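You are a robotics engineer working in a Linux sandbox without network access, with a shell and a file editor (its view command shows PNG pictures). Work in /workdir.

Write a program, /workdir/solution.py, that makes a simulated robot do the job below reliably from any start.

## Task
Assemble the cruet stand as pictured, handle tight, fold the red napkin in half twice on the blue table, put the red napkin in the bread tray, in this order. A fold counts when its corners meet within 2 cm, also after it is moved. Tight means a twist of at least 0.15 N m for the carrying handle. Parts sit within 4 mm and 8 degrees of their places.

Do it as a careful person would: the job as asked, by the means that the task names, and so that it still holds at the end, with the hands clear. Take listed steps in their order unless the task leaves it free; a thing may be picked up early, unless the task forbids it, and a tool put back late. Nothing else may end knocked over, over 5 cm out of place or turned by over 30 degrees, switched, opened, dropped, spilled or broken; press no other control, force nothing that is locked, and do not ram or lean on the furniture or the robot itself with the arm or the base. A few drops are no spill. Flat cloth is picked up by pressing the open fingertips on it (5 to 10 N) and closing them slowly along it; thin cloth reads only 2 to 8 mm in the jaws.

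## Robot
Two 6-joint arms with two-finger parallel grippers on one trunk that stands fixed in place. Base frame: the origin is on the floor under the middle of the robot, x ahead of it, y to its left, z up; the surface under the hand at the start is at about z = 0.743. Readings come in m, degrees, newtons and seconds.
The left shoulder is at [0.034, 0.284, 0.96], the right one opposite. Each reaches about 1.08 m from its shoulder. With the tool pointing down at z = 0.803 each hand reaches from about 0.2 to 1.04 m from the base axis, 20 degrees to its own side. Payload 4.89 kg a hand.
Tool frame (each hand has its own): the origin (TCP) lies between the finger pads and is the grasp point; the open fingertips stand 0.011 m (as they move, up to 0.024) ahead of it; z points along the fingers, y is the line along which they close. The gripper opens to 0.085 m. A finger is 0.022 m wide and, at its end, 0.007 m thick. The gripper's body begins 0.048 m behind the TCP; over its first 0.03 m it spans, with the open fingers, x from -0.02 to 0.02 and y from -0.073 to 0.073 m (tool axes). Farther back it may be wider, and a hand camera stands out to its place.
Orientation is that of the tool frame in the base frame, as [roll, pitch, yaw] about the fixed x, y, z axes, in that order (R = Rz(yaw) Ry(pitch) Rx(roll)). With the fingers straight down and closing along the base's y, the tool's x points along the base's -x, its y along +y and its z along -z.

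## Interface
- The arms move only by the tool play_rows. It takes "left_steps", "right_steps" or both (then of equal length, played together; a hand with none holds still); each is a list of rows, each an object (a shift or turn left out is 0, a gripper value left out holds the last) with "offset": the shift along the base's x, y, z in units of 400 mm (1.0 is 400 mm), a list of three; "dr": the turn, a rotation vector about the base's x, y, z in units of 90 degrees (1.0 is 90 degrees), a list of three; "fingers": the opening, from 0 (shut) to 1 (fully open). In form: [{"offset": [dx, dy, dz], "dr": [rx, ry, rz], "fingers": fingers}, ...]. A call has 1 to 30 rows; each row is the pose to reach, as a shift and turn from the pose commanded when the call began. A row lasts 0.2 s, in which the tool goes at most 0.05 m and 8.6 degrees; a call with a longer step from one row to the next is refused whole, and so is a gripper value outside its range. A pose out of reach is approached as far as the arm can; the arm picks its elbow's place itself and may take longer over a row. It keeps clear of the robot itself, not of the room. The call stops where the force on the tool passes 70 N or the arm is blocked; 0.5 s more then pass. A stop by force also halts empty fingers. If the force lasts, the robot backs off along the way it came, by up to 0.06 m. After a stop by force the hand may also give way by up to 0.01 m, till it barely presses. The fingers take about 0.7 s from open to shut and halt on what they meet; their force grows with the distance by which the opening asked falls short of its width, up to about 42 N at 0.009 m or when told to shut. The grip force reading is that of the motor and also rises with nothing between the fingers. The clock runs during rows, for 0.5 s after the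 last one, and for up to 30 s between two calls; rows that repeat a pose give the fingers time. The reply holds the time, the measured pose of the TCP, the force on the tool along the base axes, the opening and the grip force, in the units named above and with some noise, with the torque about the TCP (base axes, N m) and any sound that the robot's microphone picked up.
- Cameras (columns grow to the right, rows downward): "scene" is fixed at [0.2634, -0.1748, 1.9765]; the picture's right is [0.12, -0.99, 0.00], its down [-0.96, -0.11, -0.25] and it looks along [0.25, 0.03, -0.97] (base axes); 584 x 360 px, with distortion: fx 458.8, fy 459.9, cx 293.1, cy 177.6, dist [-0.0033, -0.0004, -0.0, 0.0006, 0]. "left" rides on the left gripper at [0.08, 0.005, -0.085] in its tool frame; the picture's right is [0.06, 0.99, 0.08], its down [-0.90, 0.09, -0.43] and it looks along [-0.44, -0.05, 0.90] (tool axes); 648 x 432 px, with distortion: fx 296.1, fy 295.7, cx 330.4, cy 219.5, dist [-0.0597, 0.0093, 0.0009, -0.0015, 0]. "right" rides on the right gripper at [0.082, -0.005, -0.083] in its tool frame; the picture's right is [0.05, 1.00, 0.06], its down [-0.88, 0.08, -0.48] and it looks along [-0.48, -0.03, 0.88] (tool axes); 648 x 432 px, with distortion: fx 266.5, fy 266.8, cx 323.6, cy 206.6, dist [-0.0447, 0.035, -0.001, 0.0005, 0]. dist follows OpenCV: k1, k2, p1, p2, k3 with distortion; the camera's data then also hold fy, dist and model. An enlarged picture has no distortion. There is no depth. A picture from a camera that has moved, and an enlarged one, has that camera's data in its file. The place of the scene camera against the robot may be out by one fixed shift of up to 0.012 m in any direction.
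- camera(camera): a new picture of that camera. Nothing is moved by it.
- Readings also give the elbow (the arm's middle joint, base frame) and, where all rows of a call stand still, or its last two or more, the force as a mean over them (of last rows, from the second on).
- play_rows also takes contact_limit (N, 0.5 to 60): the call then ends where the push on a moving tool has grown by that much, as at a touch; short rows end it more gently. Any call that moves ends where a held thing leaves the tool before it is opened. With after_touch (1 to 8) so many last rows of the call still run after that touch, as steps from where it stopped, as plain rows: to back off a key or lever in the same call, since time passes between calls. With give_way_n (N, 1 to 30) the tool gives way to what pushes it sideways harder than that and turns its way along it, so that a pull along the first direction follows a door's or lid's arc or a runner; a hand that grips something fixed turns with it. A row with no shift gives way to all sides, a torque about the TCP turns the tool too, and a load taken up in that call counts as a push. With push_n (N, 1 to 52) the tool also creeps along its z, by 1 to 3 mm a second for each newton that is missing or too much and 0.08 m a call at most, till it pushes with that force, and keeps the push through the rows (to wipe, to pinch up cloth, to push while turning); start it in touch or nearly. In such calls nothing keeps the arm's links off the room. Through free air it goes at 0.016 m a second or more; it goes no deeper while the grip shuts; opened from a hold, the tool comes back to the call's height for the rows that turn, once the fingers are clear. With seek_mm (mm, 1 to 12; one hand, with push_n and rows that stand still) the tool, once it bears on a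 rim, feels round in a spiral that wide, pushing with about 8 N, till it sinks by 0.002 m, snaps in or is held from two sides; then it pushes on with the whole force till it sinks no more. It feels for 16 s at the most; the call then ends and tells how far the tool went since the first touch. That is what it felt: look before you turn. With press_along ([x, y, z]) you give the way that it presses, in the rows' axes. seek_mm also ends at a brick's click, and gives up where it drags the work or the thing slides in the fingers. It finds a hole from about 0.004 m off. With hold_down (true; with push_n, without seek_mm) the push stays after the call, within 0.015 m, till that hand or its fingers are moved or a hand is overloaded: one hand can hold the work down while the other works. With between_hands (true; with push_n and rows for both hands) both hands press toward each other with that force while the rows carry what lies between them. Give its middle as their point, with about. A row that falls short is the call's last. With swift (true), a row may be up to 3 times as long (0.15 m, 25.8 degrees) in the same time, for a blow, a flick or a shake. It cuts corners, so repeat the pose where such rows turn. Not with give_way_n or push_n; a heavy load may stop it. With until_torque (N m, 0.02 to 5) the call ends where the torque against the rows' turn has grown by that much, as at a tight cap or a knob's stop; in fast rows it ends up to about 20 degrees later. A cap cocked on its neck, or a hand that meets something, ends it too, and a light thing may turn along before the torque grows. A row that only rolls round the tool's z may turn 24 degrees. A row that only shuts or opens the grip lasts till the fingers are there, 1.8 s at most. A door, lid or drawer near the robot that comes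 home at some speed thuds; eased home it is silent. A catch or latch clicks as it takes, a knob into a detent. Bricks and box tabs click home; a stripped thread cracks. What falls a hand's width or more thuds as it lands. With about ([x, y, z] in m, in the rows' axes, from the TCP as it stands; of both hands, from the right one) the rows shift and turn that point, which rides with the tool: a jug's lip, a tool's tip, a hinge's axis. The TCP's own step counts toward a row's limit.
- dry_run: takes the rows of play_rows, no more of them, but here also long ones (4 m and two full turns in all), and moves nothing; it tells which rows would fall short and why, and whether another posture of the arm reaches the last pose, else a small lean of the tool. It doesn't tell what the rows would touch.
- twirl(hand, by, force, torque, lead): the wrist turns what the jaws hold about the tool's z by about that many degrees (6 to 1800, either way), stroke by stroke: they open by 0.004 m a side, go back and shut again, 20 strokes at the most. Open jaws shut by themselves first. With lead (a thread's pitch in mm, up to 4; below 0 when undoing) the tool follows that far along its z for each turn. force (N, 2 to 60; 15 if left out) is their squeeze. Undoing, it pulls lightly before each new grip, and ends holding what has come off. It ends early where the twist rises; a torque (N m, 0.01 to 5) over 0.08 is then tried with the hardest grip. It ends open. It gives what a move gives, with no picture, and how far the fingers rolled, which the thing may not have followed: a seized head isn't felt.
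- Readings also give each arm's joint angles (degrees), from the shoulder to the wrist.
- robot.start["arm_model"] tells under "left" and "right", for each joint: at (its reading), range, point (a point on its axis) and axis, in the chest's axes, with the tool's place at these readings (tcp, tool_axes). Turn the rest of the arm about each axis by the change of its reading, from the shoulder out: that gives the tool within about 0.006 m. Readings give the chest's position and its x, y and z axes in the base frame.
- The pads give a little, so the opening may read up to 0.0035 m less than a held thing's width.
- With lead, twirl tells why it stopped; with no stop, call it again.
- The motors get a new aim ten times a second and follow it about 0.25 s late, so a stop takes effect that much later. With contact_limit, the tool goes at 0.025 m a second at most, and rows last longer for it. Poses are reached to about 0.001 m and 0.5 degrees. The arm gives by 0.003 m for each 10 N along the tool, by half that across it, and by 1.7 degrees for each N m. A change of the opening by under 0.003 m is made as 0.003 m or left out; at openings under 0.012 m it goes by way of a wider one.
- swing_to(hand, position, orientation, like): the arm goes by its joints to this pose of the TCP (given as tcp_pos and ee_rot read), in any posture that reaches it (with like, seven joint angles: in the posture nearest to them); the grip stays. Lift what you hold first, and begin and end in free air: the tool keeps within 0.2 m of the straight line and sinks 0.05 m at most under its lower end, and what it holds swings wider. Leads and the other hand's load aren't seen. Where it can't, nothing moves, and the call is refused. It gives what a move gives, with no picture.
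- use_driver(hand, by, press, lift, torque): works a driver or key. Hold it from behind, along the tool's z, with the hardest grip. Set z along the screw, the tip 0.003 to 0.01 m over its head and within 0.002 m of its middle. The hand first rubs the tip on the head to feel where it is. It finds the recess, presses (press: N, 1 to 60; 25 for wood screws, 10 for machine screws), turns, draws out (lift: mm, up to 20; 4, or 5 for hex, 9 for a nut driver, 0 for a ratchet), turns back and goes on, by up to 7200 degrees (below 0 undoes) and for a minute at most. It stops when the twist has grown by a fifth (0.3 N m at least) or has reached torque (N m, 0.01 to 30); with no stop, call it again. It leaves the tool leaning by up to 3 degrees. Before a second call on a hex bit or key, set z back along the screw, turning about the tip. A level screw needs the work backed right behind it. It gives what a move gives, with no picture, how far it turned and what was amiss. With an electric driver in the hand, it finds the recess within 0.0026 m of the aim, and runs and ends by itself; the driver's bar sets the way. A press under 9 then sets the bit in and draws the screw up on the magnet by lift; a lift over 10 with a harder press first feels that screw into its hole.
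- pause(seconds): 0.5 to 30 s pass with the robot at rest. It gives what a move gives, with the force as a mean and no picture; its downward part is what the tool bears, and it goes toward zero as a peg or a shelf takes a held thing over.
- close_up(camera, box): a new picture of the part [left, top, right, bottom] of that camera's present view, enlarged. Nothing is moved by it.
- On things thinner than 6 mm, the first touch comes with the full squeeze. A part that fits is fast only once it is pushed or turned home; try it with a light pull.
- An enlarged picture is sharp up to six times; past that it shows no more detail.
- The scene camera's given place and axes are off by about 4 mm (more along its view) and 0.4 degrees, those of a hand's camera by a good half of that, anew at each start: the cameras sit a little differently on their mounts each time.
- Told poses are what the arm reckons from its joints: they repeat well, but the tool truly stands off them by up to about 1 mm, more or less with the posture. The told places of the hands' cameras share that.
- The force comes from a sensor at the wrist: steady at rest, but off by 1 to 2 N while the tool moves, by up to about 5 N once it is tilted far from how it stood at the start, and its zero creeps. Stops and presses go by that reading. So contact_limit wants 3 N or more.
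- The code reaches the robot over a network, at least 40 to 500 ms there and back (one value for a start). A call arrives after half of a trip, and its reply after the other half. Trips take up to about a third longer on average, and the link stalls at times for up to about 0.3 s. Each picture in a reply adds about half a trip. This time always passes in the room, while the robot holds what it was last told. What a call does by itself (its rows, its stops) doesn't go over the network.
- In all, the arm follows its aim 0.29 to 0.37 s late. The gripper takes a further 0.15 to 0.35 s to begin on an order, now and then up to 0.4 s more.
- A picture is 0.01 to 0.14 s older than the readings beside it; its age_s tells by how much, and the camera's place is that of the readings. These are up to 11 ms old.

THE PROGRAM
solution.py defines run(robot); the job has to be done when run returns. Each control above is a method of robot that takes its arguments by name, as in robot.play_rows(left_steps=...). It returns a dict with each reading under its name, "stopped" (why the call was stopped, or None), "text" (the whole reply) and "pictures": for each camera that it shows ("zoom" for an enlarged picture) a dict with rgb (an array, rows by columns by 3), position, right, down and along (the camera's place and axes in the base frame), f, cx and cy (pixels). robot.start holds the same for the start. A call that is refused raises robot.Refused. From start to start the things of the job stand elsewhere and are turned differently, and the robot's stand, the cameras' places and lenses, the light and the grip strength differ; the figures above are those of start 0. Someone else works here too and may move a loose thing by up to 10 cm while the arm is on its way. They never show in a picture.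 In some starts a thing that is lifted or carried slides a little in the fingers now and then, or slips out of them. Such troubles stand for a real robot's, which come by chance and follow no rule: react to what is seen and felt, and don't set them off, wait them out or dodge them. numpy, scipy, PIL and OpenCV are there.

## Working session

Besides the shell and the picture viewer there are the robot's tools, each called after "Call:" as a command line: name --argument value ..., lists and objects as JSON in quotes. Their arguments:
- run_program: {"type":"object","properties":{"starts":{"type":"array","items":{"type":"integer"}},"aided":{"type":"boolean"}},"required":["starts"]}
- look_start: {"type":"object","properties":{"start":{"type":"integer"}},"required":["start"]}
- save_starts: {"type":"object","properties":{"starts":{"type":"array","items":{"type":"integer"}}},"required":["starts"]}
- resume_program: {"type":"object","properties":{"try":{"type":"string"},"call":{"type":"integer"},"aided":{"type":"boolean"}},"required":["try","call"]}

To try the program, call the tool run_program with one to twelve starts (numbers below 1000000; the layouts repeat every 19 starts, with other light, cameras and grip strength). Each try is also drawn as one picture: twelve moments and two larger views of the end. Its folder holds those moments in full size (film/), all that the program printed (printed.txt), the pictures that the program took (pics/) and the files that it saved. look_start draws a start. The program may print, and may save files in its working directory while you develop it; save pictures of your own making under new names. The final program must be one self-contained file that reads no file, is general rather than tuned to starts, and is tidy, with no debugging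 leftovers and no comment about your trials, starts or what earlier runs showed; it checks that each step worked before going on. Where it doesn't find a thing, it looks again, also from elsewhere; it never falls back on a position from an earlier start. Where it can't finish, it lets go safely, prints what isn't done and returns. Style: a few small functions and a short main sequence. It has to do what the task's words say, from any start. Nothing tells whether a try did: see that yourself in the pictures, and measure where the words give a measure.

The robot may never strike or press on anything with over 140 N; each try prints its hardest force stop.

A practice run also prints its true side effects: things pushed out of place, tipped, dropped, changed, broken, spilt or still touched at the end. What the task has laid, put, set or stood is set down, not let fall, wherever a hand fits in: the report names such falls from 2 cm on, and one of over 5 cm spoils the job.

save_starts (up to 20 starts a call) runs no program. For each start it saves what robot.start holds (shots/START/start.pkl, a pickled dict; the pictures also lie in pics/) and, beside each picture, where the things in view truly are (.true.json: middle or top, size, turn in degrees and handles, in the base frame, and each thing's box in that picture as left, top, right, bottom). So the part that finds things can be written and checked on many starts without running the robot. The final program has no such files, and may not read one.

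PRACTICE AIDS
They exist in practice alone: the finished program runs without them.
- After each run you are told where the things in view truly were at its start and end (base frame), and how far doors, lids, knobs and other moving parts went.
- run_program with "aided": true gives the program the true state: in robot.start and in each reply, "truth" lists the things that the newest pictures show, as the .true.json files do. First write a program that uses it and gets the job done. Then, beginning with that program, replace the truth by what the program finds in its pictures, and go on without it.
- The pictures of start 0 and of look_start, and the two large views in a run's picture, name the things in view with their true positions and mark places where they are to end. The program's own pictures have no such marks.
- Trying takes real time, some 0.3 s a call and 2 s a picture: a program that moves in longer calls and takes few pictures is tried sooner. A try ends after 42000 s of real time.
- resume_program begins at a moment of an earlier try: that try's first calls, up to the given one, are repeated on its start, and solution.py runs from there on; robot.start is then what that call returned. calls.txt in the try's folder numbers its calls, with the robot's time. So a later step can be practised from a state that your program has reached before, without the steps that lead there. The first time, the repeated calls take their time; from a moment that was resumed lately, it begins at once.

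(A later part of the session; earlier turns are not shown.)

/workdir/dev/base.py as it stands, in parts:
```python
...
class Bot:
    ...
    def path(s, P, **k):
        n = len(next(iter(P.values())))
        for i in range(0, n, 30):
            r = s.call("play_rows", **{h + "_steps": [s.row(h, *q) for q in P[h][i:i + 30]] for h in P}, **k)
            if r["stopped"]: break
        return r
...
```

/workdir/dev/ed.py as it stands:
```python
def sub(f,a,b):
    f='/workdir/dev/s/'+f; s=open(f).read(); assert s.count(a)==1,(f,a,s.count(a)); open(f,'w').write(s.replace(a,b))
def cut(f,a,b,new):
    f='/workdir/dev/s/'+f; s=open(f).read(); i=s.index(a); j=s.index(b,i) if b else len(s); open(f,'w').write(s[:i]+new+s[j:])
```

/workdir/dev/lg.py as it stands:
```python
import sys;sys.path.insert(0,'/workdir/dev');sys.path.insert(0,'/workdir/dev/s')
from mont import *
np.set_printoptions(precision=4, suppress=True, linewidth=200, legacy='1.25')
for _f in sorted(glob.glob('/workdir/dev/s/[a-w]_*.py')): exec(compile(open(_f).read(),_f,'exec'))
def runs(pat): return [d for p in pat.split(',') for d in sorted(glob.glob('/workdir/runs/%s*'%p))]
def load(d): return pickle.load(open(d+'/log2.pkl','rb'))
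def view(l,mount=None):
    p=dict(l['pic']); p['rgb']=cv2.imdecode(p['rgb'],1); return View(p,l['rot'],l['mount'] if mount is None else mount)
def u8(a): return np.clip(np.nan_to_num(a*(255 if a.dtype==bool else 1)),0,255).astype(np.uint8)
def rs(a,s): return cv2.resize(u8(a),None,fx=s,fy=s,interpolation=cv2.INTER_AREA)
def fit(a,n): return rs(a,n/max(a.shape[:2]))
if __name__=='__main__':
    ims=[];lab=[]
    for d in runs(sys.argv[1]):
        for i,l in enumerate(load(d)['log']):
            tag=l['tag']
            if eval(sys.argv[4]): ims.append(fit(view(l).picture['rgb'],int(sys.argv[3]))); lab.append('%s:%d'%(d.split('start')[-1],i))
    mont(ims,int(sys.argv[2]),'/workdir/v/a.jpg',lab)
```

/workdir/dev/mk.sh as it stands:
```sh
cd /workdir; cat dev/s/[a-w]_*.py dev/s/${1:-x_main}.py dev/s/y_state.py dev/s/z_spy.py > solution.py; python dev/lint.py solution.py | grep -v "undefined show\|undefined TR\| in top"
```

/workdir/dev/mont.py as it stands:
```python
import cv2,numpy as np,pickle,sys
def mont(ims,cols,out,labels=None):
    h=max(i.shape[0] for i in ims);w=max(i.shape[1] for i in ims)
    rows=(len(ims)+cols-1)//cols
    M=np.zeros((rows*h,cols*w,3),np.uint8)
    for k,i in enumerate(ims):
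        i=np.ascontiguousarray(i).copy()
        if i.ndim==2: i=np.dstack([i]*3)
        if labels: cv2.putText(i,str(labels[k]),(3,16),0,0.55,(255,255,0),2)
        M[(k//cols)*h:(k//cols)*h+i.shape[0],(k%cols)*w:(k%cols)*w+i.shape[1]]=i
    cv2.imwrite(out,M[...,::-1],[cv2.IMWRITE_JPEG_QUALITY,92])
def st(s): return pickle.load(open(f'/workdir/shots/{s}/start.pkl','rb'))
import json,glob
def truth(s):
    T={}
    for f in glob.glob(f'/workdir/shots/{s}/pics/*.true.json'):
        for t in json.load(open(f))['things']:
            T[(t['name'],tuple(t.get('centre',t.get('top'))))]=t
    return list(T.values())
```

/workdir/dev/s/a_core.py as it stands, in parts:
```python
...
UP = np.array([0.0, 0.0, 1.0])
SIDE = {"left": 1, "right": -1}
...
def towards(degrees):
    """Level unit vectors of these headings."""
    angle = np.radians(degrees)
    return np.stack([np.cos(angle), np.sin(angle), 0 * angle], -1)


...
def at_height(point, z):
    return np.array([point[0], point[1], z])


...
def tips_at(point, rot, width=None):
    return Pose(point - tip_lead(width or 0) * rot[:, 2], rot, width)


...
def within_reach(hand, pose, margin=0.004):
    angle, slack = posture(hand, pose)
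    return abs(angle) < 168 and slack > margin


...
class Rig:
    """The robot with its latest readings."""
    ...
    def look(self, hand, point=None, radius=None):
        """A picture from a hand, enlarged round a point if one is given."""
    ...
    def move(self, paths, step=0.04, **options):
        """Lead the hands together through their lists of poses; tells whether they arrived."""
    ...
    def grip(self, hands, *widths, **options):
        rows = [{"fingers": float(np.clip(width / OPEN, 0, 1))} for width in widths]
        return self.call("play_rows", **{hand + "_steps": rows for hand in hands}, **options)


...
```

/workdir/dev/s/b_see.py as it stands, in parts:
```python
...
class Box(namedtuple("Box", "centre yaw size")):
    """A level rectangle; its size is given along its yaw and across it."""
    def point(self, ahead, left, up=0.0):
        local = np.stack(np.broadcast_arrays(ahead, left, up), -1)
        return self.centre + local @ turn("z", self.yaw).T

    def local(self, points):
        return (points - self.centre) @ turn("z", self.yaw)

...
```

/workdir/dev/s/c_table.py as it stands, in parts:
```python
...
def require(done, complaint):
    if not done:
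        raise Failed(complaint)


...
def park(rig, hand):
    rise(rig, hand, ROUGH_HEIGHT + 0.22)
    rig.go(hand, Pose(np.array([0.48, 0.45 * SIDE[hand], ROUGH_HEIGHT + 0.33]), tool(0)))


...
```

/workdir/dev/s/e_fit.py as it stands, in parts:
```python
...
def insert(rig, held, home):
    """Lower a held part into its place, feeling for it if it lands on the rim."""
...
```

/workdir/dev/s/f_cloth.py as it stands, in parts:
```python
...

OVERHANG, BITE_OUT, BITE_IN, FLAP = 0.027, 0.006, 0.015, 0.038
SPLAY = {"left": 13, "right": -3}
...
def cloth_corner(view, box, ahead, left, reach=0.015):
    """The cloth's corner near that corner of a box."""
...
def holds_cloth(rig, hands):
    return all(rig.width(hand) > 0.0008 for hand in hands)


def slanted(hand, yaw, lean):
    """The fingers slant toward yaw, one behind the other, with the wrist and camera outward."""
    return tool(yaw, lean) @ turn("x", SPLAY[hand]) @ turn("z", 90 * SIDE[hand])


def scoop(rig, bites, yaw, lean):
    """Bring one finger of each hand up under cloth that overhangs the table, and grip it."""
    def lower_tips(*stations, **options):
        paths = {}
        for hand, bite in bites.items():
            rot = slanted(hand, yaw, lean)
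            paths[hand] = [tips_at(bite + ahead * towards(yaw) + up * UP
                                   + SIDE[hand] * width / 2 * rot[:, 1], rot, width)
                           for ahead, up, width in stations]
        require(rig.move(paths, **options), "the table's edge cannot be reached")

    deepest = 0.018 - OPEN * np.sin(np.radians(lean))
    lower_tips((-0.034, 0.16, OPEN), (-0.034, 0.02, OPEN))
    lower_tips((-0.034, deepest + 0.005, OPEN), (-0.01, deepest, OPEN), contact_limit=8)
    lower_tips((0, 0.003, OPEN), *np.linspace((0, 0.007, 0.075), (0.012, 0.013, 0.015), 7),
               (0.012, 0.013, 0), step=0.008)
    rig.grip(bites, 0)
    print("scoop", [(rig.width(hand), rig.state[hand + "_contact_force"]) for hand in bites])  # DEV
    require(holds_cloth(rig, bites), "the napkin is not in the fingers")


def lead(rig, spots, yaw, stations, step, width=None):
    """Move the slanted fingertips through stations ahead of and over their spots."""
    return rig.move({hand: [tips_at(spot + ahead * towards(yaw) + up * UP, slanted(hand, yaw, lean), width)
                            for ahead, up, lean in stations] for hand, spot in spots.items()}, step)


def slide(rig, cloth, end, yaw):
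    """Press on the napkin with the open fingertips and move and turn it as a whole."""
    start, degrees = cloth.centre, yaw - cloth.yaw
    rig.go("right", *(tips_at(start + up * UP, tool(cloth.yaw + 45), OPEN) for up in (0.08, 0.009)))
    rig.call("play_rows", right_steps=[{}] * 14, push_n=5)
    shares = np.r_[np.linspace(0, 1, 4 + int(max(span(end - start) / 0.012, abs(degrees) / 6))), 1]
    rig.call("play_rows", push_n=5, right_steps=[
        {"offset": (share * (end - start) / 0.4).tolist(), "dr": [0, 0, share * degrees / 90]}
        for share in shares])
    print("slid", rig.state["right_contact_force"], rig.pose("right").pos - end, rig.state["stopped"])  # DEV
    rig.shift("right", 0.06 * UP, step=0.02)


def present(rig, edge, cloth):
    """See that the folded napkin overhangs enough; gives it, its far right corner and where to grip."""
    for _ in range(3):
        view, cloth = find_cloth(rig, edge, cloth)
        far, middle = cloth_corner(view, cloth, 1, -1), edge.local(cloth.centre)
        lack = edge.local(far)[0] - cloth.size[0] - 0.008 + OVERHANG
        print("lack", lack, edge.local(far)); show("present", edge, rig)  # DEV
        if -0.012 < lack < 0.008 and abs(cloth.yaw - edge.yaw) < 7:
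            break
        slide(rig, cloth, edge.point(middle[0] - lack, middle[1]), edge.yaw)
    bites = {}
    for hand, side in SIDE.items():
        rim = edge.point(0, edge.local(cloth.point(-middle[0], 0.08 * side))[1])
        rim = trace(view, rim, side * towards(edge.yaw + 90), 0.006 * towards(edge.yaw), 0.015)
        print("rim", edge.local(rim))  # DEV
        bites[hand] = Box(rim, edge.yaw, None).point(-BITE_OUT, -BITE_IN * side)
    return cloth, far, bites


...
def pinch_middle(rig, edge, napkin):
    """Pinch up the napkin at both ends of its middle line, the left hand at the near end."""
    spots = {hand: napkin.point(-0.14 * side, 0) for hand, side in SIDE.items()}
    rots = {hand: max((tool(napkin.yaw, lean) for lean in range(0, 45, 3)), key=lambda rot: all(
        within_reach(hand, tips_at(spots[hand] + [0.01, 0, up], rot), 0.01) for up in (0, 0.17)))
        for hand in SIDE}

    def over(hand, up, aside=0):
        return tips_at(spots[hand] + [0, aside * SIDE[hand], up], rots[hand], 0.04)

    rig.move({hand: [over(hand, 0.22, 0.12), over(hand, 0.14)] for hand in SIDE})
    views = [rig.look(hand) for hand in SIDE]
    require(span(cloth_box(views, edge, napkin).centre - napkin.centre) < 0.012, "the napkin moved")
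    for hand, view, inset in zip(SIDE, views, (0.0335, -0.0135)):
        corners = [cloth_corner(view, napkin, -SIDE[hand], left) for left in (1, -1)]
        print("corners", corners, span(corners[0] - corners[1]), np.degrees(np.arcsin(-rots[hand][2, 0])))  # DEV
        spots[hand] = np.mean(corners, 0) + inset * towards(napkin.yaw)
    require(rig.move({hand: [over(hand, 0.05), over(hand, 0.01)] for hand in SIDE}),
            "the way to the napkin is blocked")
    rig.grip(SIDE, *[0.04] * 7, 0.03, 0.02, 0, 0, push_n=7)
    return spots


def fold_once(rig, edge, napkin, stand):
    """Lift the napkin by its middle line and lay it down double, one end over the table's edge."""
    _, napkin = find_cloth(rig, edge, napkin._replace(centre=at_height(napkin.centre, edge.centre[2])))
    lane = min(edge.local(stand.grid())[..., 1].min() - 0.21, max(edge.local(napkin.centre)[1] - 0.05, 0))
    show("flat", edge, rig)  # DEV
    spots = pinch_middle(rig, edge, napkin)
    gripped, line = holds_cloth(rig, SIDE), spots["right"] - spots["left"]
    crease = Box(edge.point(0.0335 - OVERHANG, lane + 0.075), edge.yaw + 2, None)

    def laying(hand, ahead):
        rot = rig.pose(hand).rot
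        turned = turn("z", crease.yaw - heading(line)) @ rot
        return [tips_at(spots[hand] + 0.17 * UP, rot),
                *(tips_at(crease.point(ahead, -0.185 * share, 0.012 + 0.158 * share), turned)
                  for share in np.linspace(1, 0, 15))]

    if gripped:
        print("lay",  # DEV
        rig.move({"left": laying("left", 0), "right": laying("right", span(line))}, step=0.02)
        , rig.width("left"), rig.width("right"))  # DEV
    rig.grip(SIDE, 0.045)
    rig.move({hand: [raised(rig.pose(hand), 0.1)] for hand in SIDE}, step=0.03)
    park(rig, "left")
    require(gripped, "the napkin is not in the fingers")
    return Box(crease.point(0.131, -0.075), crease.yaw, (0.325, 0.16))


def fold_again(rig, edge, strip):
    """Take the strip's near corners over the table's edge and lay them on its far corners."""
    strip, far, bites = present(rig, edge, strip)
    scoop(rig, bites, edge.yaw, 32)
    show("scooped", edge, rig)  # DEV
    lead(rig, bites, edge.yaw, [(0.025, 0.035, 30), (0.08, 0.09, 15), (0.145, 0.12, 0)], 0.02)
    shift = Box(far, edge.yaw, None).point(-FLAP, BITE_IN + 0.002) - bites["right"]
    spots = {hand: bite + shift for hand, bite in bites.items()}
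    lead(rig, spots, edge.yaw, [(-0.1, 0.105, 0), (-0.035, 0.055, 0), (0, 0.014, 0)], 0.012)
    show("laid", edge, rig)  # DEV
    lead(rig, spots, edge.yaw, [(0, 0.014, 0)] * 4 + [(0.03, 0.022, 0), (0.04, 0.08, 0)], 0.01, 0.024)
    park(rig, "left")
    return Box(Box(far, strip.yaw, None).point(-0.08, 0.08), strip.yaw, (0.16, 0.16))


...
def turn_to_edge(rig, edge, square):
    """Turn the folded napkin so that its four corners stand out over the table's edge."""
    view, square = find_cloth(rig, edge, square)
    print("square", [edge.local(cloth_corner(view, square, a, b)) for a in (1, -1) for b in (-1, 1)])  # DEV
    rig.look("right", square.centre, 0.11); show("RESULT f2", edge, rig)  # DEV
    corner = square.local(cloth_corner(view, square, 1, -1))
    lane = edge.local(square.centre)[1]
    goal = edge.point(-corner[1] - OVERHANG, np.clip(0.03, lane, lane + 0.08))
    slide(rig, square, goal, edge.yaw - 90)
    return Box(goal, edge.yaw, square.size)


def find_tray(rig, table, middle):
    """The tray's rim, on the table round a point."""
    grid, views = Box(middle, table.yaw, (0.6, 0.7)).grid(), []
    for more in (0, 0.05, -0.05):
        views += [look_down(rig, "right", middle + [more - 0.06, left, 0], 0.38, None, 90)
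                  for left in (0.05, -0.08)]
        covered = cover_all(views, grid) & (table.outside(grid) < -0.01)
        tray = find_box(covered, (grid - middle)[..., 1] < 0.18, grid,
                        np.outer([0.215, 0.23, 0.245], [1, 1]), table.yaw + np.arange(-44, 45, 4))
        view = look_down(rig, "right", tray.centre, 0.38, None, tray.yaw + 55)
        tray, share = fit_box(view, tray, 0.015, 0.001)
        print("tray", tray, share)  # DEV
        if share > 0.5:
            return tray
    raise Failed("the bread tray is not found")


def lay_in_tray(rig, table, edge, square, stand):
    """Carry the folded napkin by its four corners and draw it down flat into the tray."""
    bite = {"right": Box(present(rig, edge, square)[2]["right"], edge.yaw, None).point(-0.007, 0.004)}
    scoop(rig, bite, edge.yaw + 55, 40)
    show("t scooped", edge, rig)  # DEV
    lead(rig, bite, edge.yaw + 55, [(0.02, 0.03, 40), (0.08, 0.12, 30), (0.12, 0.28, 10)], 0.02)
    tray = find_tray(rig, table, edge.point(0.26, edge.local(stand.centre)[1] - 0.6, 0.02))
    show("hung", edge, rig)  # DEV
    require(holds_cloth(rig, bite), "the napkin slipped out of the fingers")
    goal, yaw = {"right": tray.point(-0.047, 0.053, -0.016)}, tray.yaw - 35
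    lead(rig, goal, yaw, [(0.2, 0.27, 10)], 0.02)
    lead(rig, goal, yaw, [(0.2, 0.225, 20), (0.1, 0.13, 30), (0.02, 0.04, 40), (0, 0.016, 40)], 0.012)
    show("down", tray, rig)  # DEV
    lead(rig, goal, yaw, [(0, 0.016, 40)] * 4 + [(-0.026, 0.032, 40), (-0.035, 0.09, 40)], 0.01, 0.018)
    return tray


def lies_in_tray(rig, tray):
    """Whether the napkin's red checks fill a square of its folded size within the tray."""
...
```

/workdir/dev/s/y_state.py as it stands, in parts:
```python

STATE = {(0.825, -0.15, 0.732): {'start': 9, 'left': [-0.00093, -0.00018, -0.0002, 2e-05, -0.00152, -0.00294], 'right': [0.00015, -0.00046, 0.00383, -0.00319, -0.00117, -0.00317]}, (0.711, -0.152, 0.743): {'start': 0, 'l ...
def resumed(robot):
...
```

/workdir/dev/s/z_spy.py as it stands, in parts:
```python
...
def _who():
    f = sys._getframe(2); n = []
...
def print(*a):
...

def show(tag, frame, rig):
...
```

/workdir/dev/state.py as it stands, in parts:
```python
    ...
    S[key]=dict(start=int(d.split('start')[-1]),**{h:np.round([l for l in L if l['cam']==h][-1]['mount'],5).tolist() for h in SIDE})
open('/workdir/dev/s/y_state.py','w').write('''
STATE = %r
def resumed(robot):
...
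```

View /workdir/v/a.jpg

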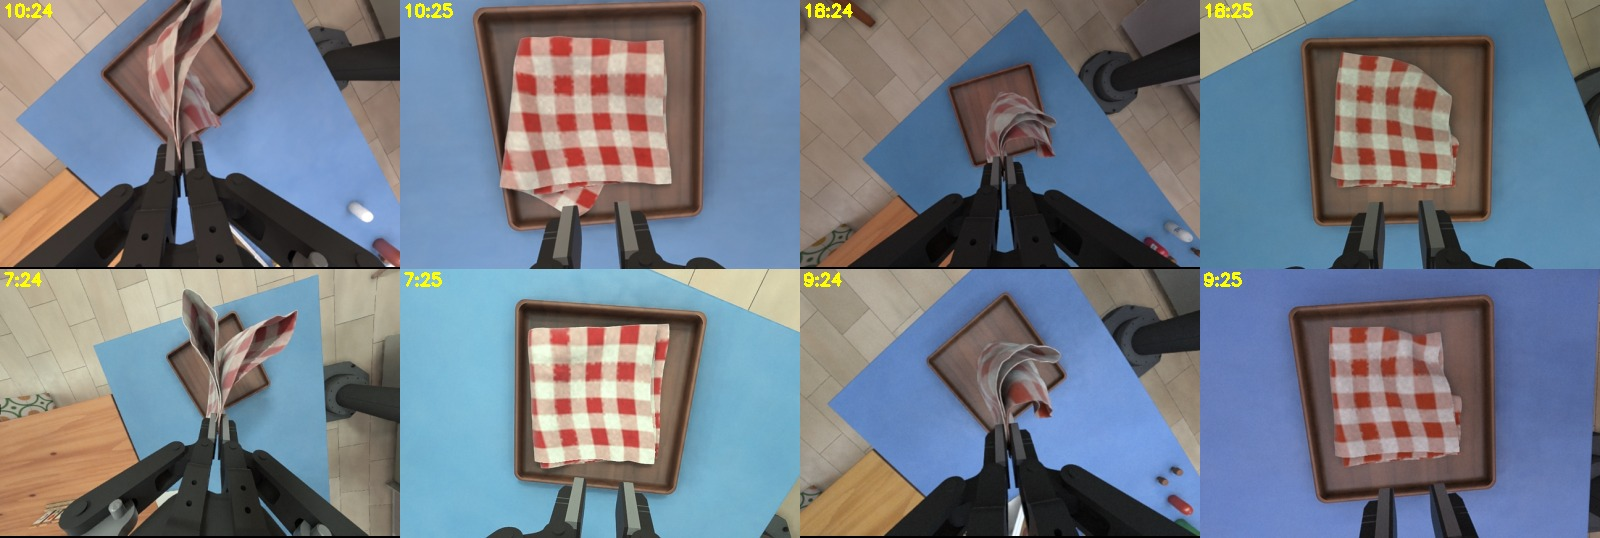

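```bash
cd /workdir; cat > /tmp/e.py <<'E'
import sys; sys.path.insert(0,'/workdir/dev')
from ed import *
cut('f_cloth.py','    goal, yaw = {"right": tray','    return tray\n\n\ndef lies','''    goal, yaw = {"right": tray.point(-0.05, -0.044, -0.016)}, tray.yaw - 128
    lead(rig, goal, yaw, [(-0.2, 0.27, 0)], 0.02)
    lead(rig, goal, yaw, [(-0.2, 0.225, 0), (-0.1, 0.13, -15), (-0.02, 0.04, -35), (0, 0.016, -40)], 0.012)
    show("down", tray, rig)  # DEV
    lead(rig, goal, yaw, [(0, 0.016, -40)] * 4 + [(0.03, 0.034, -40), (0.04, 0.09, -40)], 0.01, 0.018)
''')
sub('f_cloth.py','def present(rig, edge, cloth):','def present(rig, edge, cloth, overhang):')
sub('f_cloth.py','cloth.size[0] - 0.008 + OVERHANG','cloth.size[0] - 0.008 + overhang')
sub('f_cloth.py','-0.012 < lack < 0.008','-0.008 < lack < 0.005')
sub('f_cloth.py','present(rig, edge, strip)','present(rig, edge, strip, OVERHANG)')
sub('f_cloth.py','present(rig, edge, square)[2]["right"], edge.yaw, None).point(-0.007, 0.004)','present(rig, edge, square, OVERHANG + 0.006)[2]["right"], edge.yaw, None).point(-0.007, 0.015)')
sub('f_cloth.py','-corner[1] - OVERHANG,','-corner[1] - OVERHANG - 0.007,')
E
python /tmp/e.py; python dev/state.py 043,039; cat > dev/s/x_res.py <<'E'


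def run(robot):
    rig, table, edge = resumed(robot)
    square = Box(at_height(TR["red napkin"][0]["centre"], edge.centre[2]), edge.yaw, (0.16, 0.16))
    stand = Box(edge.point(0.3, edge.local(square.centre)[1] + 0.22), 0, None)
    _play = Rig.play
    def play(self, rows, options, tolerance=0.004):
        who = _who(); n = 5 if "scoop" in who and rows[-1]["right"].width == 0 or "lead" in who and len(rows) > 20 and rows[-1]["right"].pos[2] < 0.85 else 30
        for i in range(0, len(rows), n):
            ok = _play(self, rows[i:i + n], options, tolerance)
            if n < 30 or options: rig.tag = "snap hand"; rig.look("right"); rig.tag = ""; show("step", edge, rig)
        return ok
    Rig.play = play
    tray = lay_in_tray(rig, table, edge, square, stand); lies_in_tray(rig, tray)
E
sh dev/mk.sh x_res | grep -v "snap\|_who\|unused"
```

```text
(no output)
```

Call:
resume_program --try "runs/043_start18" --call 70 --aided true

```text
start 18: the program ran to its end; ended at 218 s after 39 calls; force stops 0; side effects: none; picture: runs/044_start18/film.png
truly, at the start (base frame, m): cruet stand middle [0.811, 0.261, 0.753], turned 86.0 degrees; oil cruet middle [0.925, 0.454, 0.78], turned 138.0 degrees; vinegar cruet middle [0.784, 0.437, 0.78], turned -35.0 degrees; salt pot middle [0.624, 0.268, 0.76], turned -4.0 degrees; paprika pot middle [0.706, 0.268, 0.76], turned 50.0 degrees; cork stopper middle [0.693, 0.35, 0.746], turned -9.0 degrees; cork stopper middle [0.614, 0.385, 0.746], turned 142.0 degrees; carrying handle middle [0.801, 0.39, 0.795], turned -80.0 degrees; red napkin middle [0.792, -0.049, 0.736], its own corners [[0.637, 0.129, 0.736], [0.617, -0.193, 0.736], [0.938, -0.22, 0.736], [0.958, 0.103, 0.736]], 100%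 lying open; blue table top [0.878, -0.014, 0.736], turned -91.0 degrees; bread tray inside top [0.799, -0.356, 0.74], turned -115.0 degrees; syrup bottle middle [0.633, 0.662, 0.801], turned 96.0 degrees
truly, at the end (base frame, m): cruet stand middle [0.811, 0.261, 0.753], turned 86.0 degrees; oil cruet middle [0.925, 0.454, 0.78], turned 138.0 degrees; vinegar cruet middle [0.784, 0.437, 0.78], turned -35.0 degrees; salt pot middle [0.624, 0.268, 0.76], turned -4.0 degrees; paprika pot middle [0.706, 0.268, 0.76], turned 50.0 degrees; cork stopper middle [0.693, 0.35, 0.746], turned -9.0 degrees; cork stopper middle [0.614, 0.385, 0.746], turned 142.0 degrees; carrying handle middle [0.801, 0.39, 0.795], turned -80.0 degrees; red napkin middle [0.786, -0.338, 0.746], its own corners [[0.696, -0.382, 0.741], [0.699, -0.385, 0.741], [0.699, -0.386, 0.743], [0.711, -0.385, 0.744]], 24% lying open; blue table top [0.878, -0.014, 0.736], turned -91.0 degrees; bread tray inside top [0.799, -0.356, 0.74], turned -115.0 degrees; bread tray middle [0.799, -0.356, 0.747], turned -115.0 degrees; syrup bottle middle [0.633, 0.662, 0.801], turned 96.0 degrees
RESULT tray [[-83,-66,-15],[-79,-68,-15],[-78,-69,-13],[-68,-63,-12]] max 16
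```

```bash
cd /workdir; grep "^\[" runs/044_start18/out.txt | cut -c1-140 | head -20; rm v/a.jpg; python dev/lg.py 044 4 400 "'snap hand' in tag or 'lies' in tag"
```

```text
[5] filled 0.9790184921763869 0.007677543186180422 [0.0648 0.031  0.    ] 0.0
[5] lack 0.003370474937349162 [ 0.1384 -0.0537  0.    ]
[5] present [[-19,-42,1],[-19,-44,0],[-25,-49,-5],[-19,-42,-4]] max 11 tip [56,73,160]
[5] rim [0.     0.1155 0.    ]
[5] rim [-0.    -0.051  0.   ]
[8] step [[-19,-42,1],[-19,-44,0],[-25,-49,-5],[-19,-42,-4]] max 11 tip [4,5,-19]
[10] step [[-17,-38,19],[-16,-40,18],[-21,-43,22],[-17,-38,15]] max 9 tip [8,11,14]
[12] step [[-10,-32,36],[-10,-33,34],[-13,-34,37],[-11,-29,28]] max 10 tip [2,-1,23]
[14] step [[-10,-30,36],[-9,-30,36],[-12,-30,37],[-10,-25,29]] max 10 tip [-6,-11,13]
[15] scoop [(0.0027, [2.4, 2.3, 1.2])]
[15] t scooped [[-10,-30,36],[-9,-30,35],[-12,-30,36],[-10,-25,29]] max 9 tip [-6,-11,13]
[22] tray Box(centre=array([ 0.7991, -0.357 ,  0.756 ]), yaw=-25.1109156486007, size=array([0.2286, 0.2286])) 0.7916666666666666
[22] hung [[262,-320,311],[261,-320,311],[263,-317,312],[263,-316,303]] max 9 tip [261,-320,281]
[25] step [[334,-273,248],[336,-275,248],[338,-278,250],[339,-280,242]] max 10 tip [340,-282,219]
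[27] step [[293,-295,210],[296,-298,210],[298,-300,212],[300,-302,205]] max 10 tip [303,-303,182]
[29] step [[255,-316,169],[257,-318,169],[258,-321,171],[262,-322,164]] max 11 tip [267,-322,142]
[31] step [[220,-335,126],[221,-337,127],[222,-340,129],[227,-341,123]] max 10 tip [235,-339,101]
[33] step [[183,-354,83],[185,-357,84],[186,-360,86],[191,-361,80]] max 11 tip [201,-357,60]
[35] step [[150,-371,41],[151,-374,43],[152,-377,45],[158,-377,39]] max 10 tip [171,-372,21]
[35] down [[-70,-51,21],[-68,-54,23],[-65,-56,25],[-60,-54,19]] max 10 tip [-50,-44,1]
```

View /workdir/v/a.jpg

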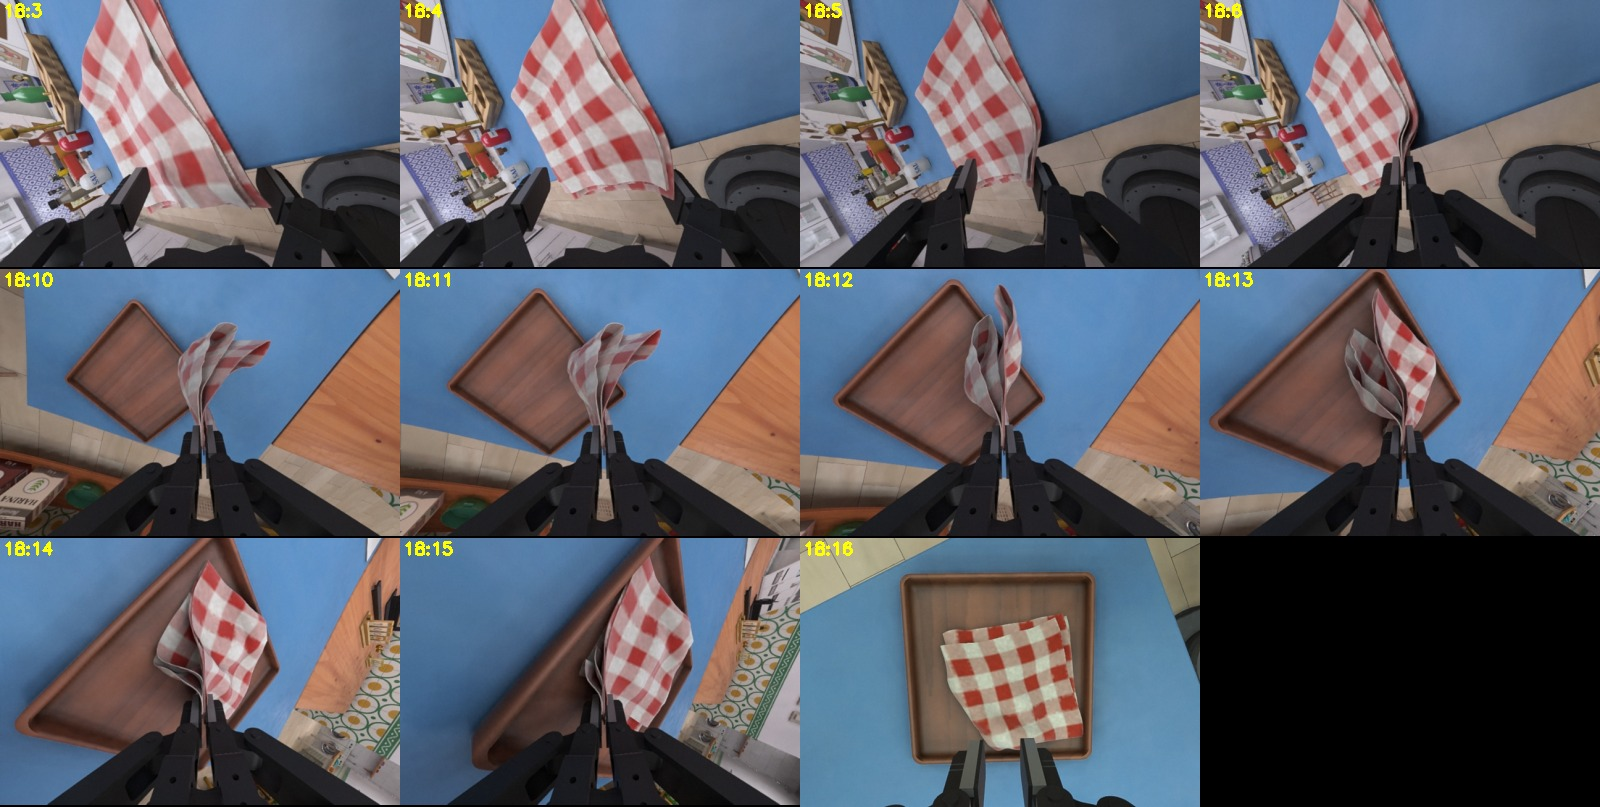

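```bash
cd /workdir; cat > /tmp/e.py <<'E'
import sys; sys.path.insert(0,'/workdir/dev')
from ed import *
cut('f_cloth.py','    goal, yaw = {"right": tray','    return tray\n\n\ndef lies','''    goal, yaw = {"right": tray.point(0.053, 0.047, -0.016)}, tray.yaw - 128
    lead(rig, goal, yaw, [(0.19, 0.27, -25)], 0.02)
    lead(rig, goal, yaw, [(0.19, 0.22, -25), (0.1, 0.13, -22), (0.05, 0.075, -12), (0, 0.016, 20)], 0.012)
    show("down", tray, rig)  # DEV
    lead(rig, goal, yaw, [(0, 0.016, 20)] * 4 + [(-0.036, 0.03, 20), (-0.045, 0.09, 20)], 0.01, 0.022)
''')
E
python /tmp/e.py; sed -i 's/n = 5 if "scoop" in who and rows\[-1\]\["right"\].width == 0 or "lead"/n = 4 if "lead"/; s/if n < 30 or options:/if n < 30:/; s/; show("step", edge, rig)//' dev/s/x_res.py; sh dev/mk.sh x_res | grep -v "snap\|_who\|unused"
```

```text
(no output)
```

Call:
resume_program --try "runs/043_start18" --call 70 --aided true

```text
start 18: the program ran to its end; ended at 216 s after 38 calls; force stops 0; side effects: none; picture: runs/045_start18/film.png
truly, at the start (base frame, m): cruet stand middle [0.811, 0.261, 0.753], turned 86.0 degrees; oil cruet middle [0.925, 0.454, 0.78], turned 138.0 degrees; vinegar cruet middle [0.784, 0.437, 0.78], turned -35.0 degrees; salt pot middle [0.624, 0.268, 0.76], turned -4.0 degrees; paprika pot middle [0.706, 0.268, 0.76], turned 50.0 degrees; cork stopper middle [0.693, 0.35, 0.746], turned -9.0 degrees; cork stopper middle [0.614, 0.385, 0.746], turned 142.0 degrees; carrying handle middle [0.801, 0.39, 0.795], turned -80.0 degrees; red napkin middle [0.792, -0.049, 0.736], its own corners [[0.637, 0.129, 0.736], [0.617, -0.193, 0.736], [0.938, -0.22, 0.736], [0.958, 0.103, 0.736]], 100% lying open; blue table top [0.878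, -0.014, 0.736], turned -91.0 degrees; bread tray inside top [0.799, -0.356, 0.74], turned -115.0 degrees; syrup bottle middle [0.633, 0.662, 0.801], turned 96.0 degrees
truly, at the end (base frame, m): cruet stand middle [0.811, 0.261, 0.753], turned 86.0 degrees; oil cruet middle [0.925, 0.454, 0.78], turned 138.0 degrees; vinegar cruet middle [0.784, 0.437, 0.78], turned -35.0 degrees; salt pot middle [0.624, 0.268, 0.76], turned -4.0 degrees; paprika pot middle [0.706, 0.268, 0.76], turned 50.0 degrees; cork stopper middle [0.693, 0.35, 0.746], turned -9.0 degrees; cork stopper middle [0.614, 0.385, 0.746], turned 142.0 degrees; carrying handle middle [0.801, 0.39, 0.795], turned -80.0 degrees; red napkin middle [0.808, -0.35, 0.743], its own corners [[0.895, -0.313, 0.745], [0.897, -0.315, 0.743], [0.905, -0.316, 0.742], [0.91, -0.314, 0.741]], 28% lying open; blue table top [0.878, -0.014, 0.736], turned -91.0 degrees; bread tray inside top [0.799, -0.356, 0.74], turned -115.0 degrees; bread tray middle [0.799, -0.356, 0.747], turned -115.0 degrees; syrup bottle middle [0.633, 0.662, 0.801], turned 96.0 degrees
RESULT tray [[68,81,-11],[71,80,-13],[78,82,-14],[82,86,-15]] max 16
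```

```bash
cd /workdir; grep "^\[" runs/045_start18/out.txt | cut -c1-140 | tail -4; rm v/a.jpg; python dev/lg.py 045 4 400 "'snap hand' in tag or 'lies' in tag"
```

```text
[16] hung [[263,-316,309],[262,-316,309],[264,-313,311],[264,-312,302]] max 9 tip [261,-316,280]
[34] down [[50,60,27],[53,58,26],[55,58,28],[57,55,20]] max 11 tip [53,47,0]
[38] checks 0.003516 -0.030761674039457065 (0.13462096452713013, 0.12322794646024704)
[38] RESULT tray [[68,81,-11],[71,80,-13],[78,82,-14],[82,86,-15]] max 16
```

View /workdir/v/a.jpg

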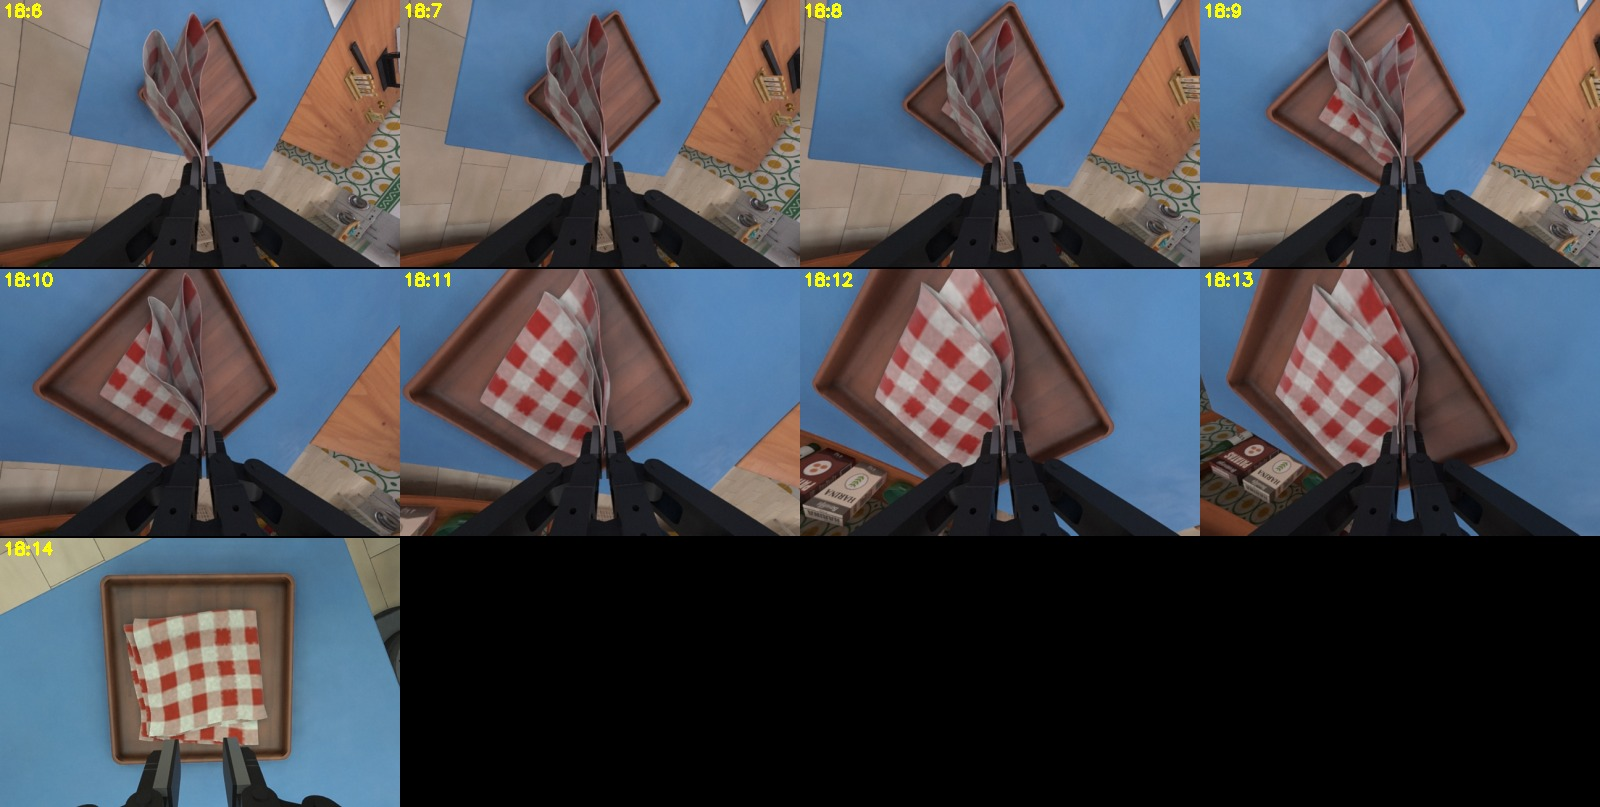

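```bash
cd /workdir; cat > /tmp/e.py <<'E'
import sys; sys.path.insert(0,'/workdir/dev')
from ed import *
cut('f_cloth.py','def lead(','def slide(','''def slanted_path(hand, spot, yaw, stations, width=None):
    """Poses of the slanted fingertips, each so far ahead of and over a spot and at its lean."""
    return [tips_at(spot + ahead * towards(yaw) + up * UP, slanted(hand, yaw, lean), width)
            for ahead, up, lean in stations]


def lead(rig, spots, yaw, stations, step=0.012):
    """Lead the held napkin through these stations."""
    rig.move({hand: slanted_path(hand, spots[hand], yaw, stations) for hand in spots}, step)
    require(holds_cloth(rig, spots), "the napkin slipped out of the fingers")


def slip_out(rig, spots, yaw, station, ahead):
    """Open the fingers a little and draw them off, so that the flap between them falls flat."""
    stations = np.add(station, [(0, 0, 0)] * 4 + [(ahead, 0.011, 0), (1.3 * ahead, 0.07, 0)])
    rig.move({hand: slanted_path(hand, spots[hand], yaw, stations, 0.022) for hand in spots}, 0.01)


''')
cut('f_cloth.py','    lead(rig, bites, edge.yaw, [(0.025','    park(rig, "left")\n    return Box(Box(far','''    lead(rig, bites, edge.yaw, [(0.028, 0.035, 30), (0.08, 0.09, 15), (0.145, 0.12, 0)], 0.02)
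    far = Box(cloth_corner(rig.look("right"), strip, 1, -1, 0.02), strip.yaw, None)
    print("far", edge.local(far.centre)); show("apex", edge, rig)  # DEV
    spots = {hand: far.point(-FLAP, BITE_IN) + bites[hand] - bites["right"] for hand in SIDE}
    lead(rig, spots, edge.yaw, [(-0.1, 0.105, 0), (-0.035, 0.055, 0), (0, 0.014, 0)])
    show("laid", edge, rig)  # DEV
    slip_out(rig, spots, edge.yaw, (0, 0.014, 0), 0.03)
''')
sub('f_cloth.py','Box(Box(far, strip.yaw, None).point(-0.08, 0.08), strip.yaw','Box(far.point(-0.08, 0.08), edge.yaw')
sub('f_cloth.py','strip, far, bites = present','strip, bites = present')
sub('f_cloth.py','return cloth, far, bites','return cloth, bites')
sub('f_cloth.py','gives it, its far right corner and where to grip.','gives its box and where to grip it.')
sub('f_cloth.py','OVERHANG + 0.006)[2]','OVERHANG + 0.006)[1]')
sub('f_cloth.py','0.015, 0.038','0.015, 0.039')
sub('f_cloth.py','''(0.012, 0.013, 0.015), 7),
               (0.012, 0.013, 0)''','''(0.015, 0.013, 0.015), 7),
               (0.015, 0.013, 0)''')
cut('f_cloth.py','    require(holds_cloth(rig, bite), "the napkin slipped','    return tray\n\n\ndef lies','    draw_down(rig, tray)\n')
sub('f_cloth.py','def lay_in_tray(','''def draw_down(rig, tray):
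    """Lower the hanging napkin along a diagonal of the tray, so that it spreads out flat."""
    for slant, yaw in product((1, 0.7, 0.4, 0), (tray.yaw - 128, tray.yaw - 38)):
        goal = tray.centre + 0.063 * towards(yaw + 167) - 0.016 * UP
        stations = np.multiply([(0.19, 0.26, -25), (0.19, 0.22, -25), (0.1, 0.13, -22),
                                (0.055, 0.08, -10), (0.015, 0.035, 30), (0, 0.016, 40)], (1, 1, slant))
        if all(within_reach("right", pose) for pose in slanted_path("right", goal, yaw, stations)):
            break
    print("way", slant, yaw)  # DEV
    lead(rig, {"right": goal}, yaw, stations[:1], 0.02)
    lead(rig, {"right": goal}, yaw, stations[1:])
    show("down", tray, rig)  # DEV
    slip_out(rig, {"right": goal}, yaw, stations[-1], -0.026)


def lay_in_tray(''')
sub('f_cloth.py','spots[hand] = np.mean(corners, 0) + inset * towards(napkin.yaw)','spots[hand] = napkin._replace(centre=np.mean(corners, 0)).point(inset, -0.0025)')
E
python /tmp/e.py; sh dev/mk.sh x_cloth
```

```text
unused: ['assemble', 'resumed'] lines 1272
```

Call:
run_program --starts '[10,1,18]' --aided true

```text
start 10: the program ran to its end; ended at 205 s after 90 calls; force stops 0; side effects: none; picture: runs/046_start10/film.png
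truly, at the start (base frame, m): cruet stand middle [0.787, 0.09, 0.765], turned -83.0 degrees; oil cruet middle [0.813, 0.236, 0.792], turned -108.0 degrees; vinegar cruet middle [0.586, 0.244, 0.792], turned -155.0 degrees; salt pot middle [0.575, 0.057, 0.772], turned -123.0 degrees; paprika pot middle [0.668, 0.27, 0.772], turned 120.0 degrees; cork stopper middle [0.699, 0.197, 0.758], turned 141.0 degrees; cork stopper middle [0.606, 0.289, 0.758], turned -169.0 degrees; carrying handle middle [0.855, 0.285, 0.808], turned -105.0 degrees; red napkin middle [0.64, -0.206, 0.748], its own corners [[0.492, -0.022, 0.748], [0.459, -0.343, 0.748], [0.78, -0.383, 0.748], [0.813, -0.062, 0.748]], 100% lying open; blue table top [0.745, -0.177, 0.747], turned -95.0 degrees; bread tray inside top [0.689, -0.528, 0.752], turned -93.0 degrees; tumbler middle [0.635, 0.494, 0.793], turned -5.0 degrees; red tape gun middle [0.756, 0.45, 0.776], turned 57.0 degrees
truly, at the end (base frame, m): cruet stand middle [0.787, 0.09, 0.765], turned -83.0 degrees; oil cruet middle [0.813, 0.236, 0.792], turned -108.0 degrees; vinegar cruet middle [0.586, 0.244, 0.792], turned -155.0 degrees; salt pot middle [0.575, 0.057, 0.772], turned -123.0 degrees; paprika pot middle [0.668, 0.27, 0.772], turned 120.0 degrees; cork stopper middle [0.699, 0.197, 0.758], turned 141.0 degrees; cork stopper middle [0.606, 0.289, 0.758], turned -169.0 degrees; carrying handle middle [0.855, 0.285, 0.808], turned -105.0 degrees; red napkin middle [0.698, -0.52, 0.758], its own corners [[0.759, -0.446, 0.758], [0.755, -0.445, 0.757], [0.775, -0.444, 0.754], [0.78, -0.451, 0.754]], 28% lying open; blue table top [0.745, -0.177, 0.747], turned -95.0 degrees; bread tray inside top [0.689, -0.528, 0.752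], turned -93.0 degrees; bread tray middle [0.689, -0.528, 0.76], turned -93.0 degrees; tumbler middle [0.635, 0.494, 0.793], turned -5.0 degrees; red tape gun middle [0.756, 0.45, 0.776], turned 57.0 degrees
RESULT f2 [[298,-238,3],[302,-233,3],[302,-241,2],[295,-237,1]] max 8
RESULT tray [[65,86,-9],[61,87,-10],[81,89,-13],[87,83,-13]] max 26

start 1: the program ran to its end; ended at 250 s after 90 calls; force stops 0; side effects: none; picture: runs/046_start1/film.png
truly, at the start (base frame, m): cruet stand middle [0.857, 0.208, 0.753], turned -96.0 degrees; oil cruet middle [0.894, 0.345, 0.782], turned 122.0 degrees; vinegar cruet middle [0.723, 0.259, 0.782], turned 52.0 degrees; salt pot middle [0.661, 0.138, 0.761], turned 50.0 degrees; paprika pot middle [0.645, 0.358, 0.761], turned -146.0 degrees; cork stopper middle [0.733, 0.132, 0.746], turned 115.0 degrees; cork stopper middle [0.585, 0.222, 0.746], turned -66.0 degrees; carrying handle middle [0.817, 0.378, 0.798], turned -111.0 degrees; red napkin middle [0.766, -0.105, 0.735], its own corners [[0.603, 0.066, 0.735], [0.597, -0.256, 0.735], [0.92, -0.269, 0.735], [0.926, 0.054, 0.735]], 100% lying open; blue table top [0.85, -0.074, 0.735], turned -92.0 degrees; bread tray inside top [0.709, -0.395, 0.74], turned -107.0 degrees; red tape gun middle [0.727, 0.619, 0.764], turned 23.0 degrees
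truly, at the end (base frame, m): cruet stand middle [0.857, 0.208, 0.753], turned -96.0 degrees; oil cruet middle [0.894, 0.345, 0.782], turned 122.0 degrees; vinegar cruet middle [0.723, 0.259, 0.782], turned 52.0 degrees; salt pot middle [0.661, 0.138, 0.761], turned 50.0 degrees; paprika pot middle [0.645, 0.358, 0.761], turned -146.0 degrees; cork stopper middle [0.733, 0.132, 0.746], turned 115.0 degrees; cork stopper middle [0.585, 0.222, 0.746], turned -66.0 degrees; carrying handle middle [0.817, 0.378, 0.798], turned -111.0 degrees; red napkin middle [0.714, -0.388, 0.743], its own corners [[0.803, -0.338, 0.743], [0.802, -0.339, 0.742], [0.807, -0.345, 0.741], [0.812, -0.346, 0.74]], 28% lying open; blue table top [0.85, -0.074, 0.735], turned -92.0 degrees; bread tray inside top [0.709, -0.395, 0.74], turned -107.0 degrees; bread tray middle [0.709, -0.395, 0.747], turned -107.0 degrees; red tape gun middle [0.727, 0.619, 0.764], turned 23.0 degrees
RESULT f2 [[300,-128,3],[302,-127,2],[304,-131,1],[297,-126,0]] max 9
RESULT tray [[72,83,-12],[71,81,-13],[78,77,-14],[83,78,-15]] max 12

start 18: the program ran to its end; ended at 203 s after 89 calls; force stops 0; side effects: none; picture: runs/046_start18/film.png
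truly, at the start (base frame, m): cruet stand middle [0.811, 0.261, 0.753], turned 86.0 degrees; oil cruet middle [0.925, 0.454, 0.78], turned 138.0 degrees; vinegar cruet middle [0.784, 0.437, 0.78], turned -35.0 degrees; salt pot middle [0.624, 0.268, 0.76], turned -4.0 degrees; paprika pot middle [0.706, 0.268, 0.76], turned 50.0 degrees; cork stopper middle [0.693, 0.35, 0.746], turned -9.0 degrees; cork stopper middle [0.614, 0.385, 0.746], turned 142.0 degrees; carrying handle middle [0.801, 0.39, 0.795], turned -80.0 degrees; red napkin middle [0.792, -0.049, 0.736], its own corners [[0.637, 0.129, 0.736], [0.617, -0.193, 0.736], [0.938, -0.22, 0.736], [0.958, 0.103, 0.736]], 100% lying open; blue table top [0.878, -0.014, 0.736], turned -91.0 degrees; bread tray inside top [0.799, -0.356, 0.74], turned -115.0 degrees; syrup bottle middle [0.633, 0.662, 0.801], turned 96.0 degrees
truly, at the end (base frame, m): cruet stand middle [0.811, 0.261, 0.753], turned 86.0 degrees; oil cruet middle [0.925, 0.454, 0.78], turned 138.0 degrees; vinegar cruet middle [0.784, 0.437, 0.78], turned -35.0 degrees; salt pot middle [0.624, 0.268, 0.76], turned -4.0 degrees; paprika pot middle [0.706, 0.268, 0.76], turned 50.0 degrees; cork stopper middle [0.693, 0.35, 0.746], turned -9.0 degrees; cork stopper middle [0.614, 0.385, 0.746], turned 142.0 degrees; carrying handle middle [0.801, 0.39, 0.795], turned -80.0 degrees; red napkin middle [0.798, -0.361, 0.743], its own corners [[0.773, -0.27, 0.744], [0.77, -0.266, 0.743], [0.768, -0.263, 0.741], [0.774, -0.26, 0.741]], 28% lying open; blue table top [0.878, -0.014, 0.736], turned -91.0 degrees; bread tray inside top [0.799, -0.356, 0.74], turned -115.0 degrees; bread tray middle [0.799, -0.356, 0.747], turned -115.0 degrees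; syrup bottle middle [0.633, 0.662, 0.801], turned 96.0 degrees
RESULT f2 [[291,-79,1],[293,-80,0],[300,-85,-1],[292,-83,-2]] max 11
RESULT tray [[-61,68,-14],[-65,70,-15],[-68,72,-17],[-64,77,-17]] max 10
```

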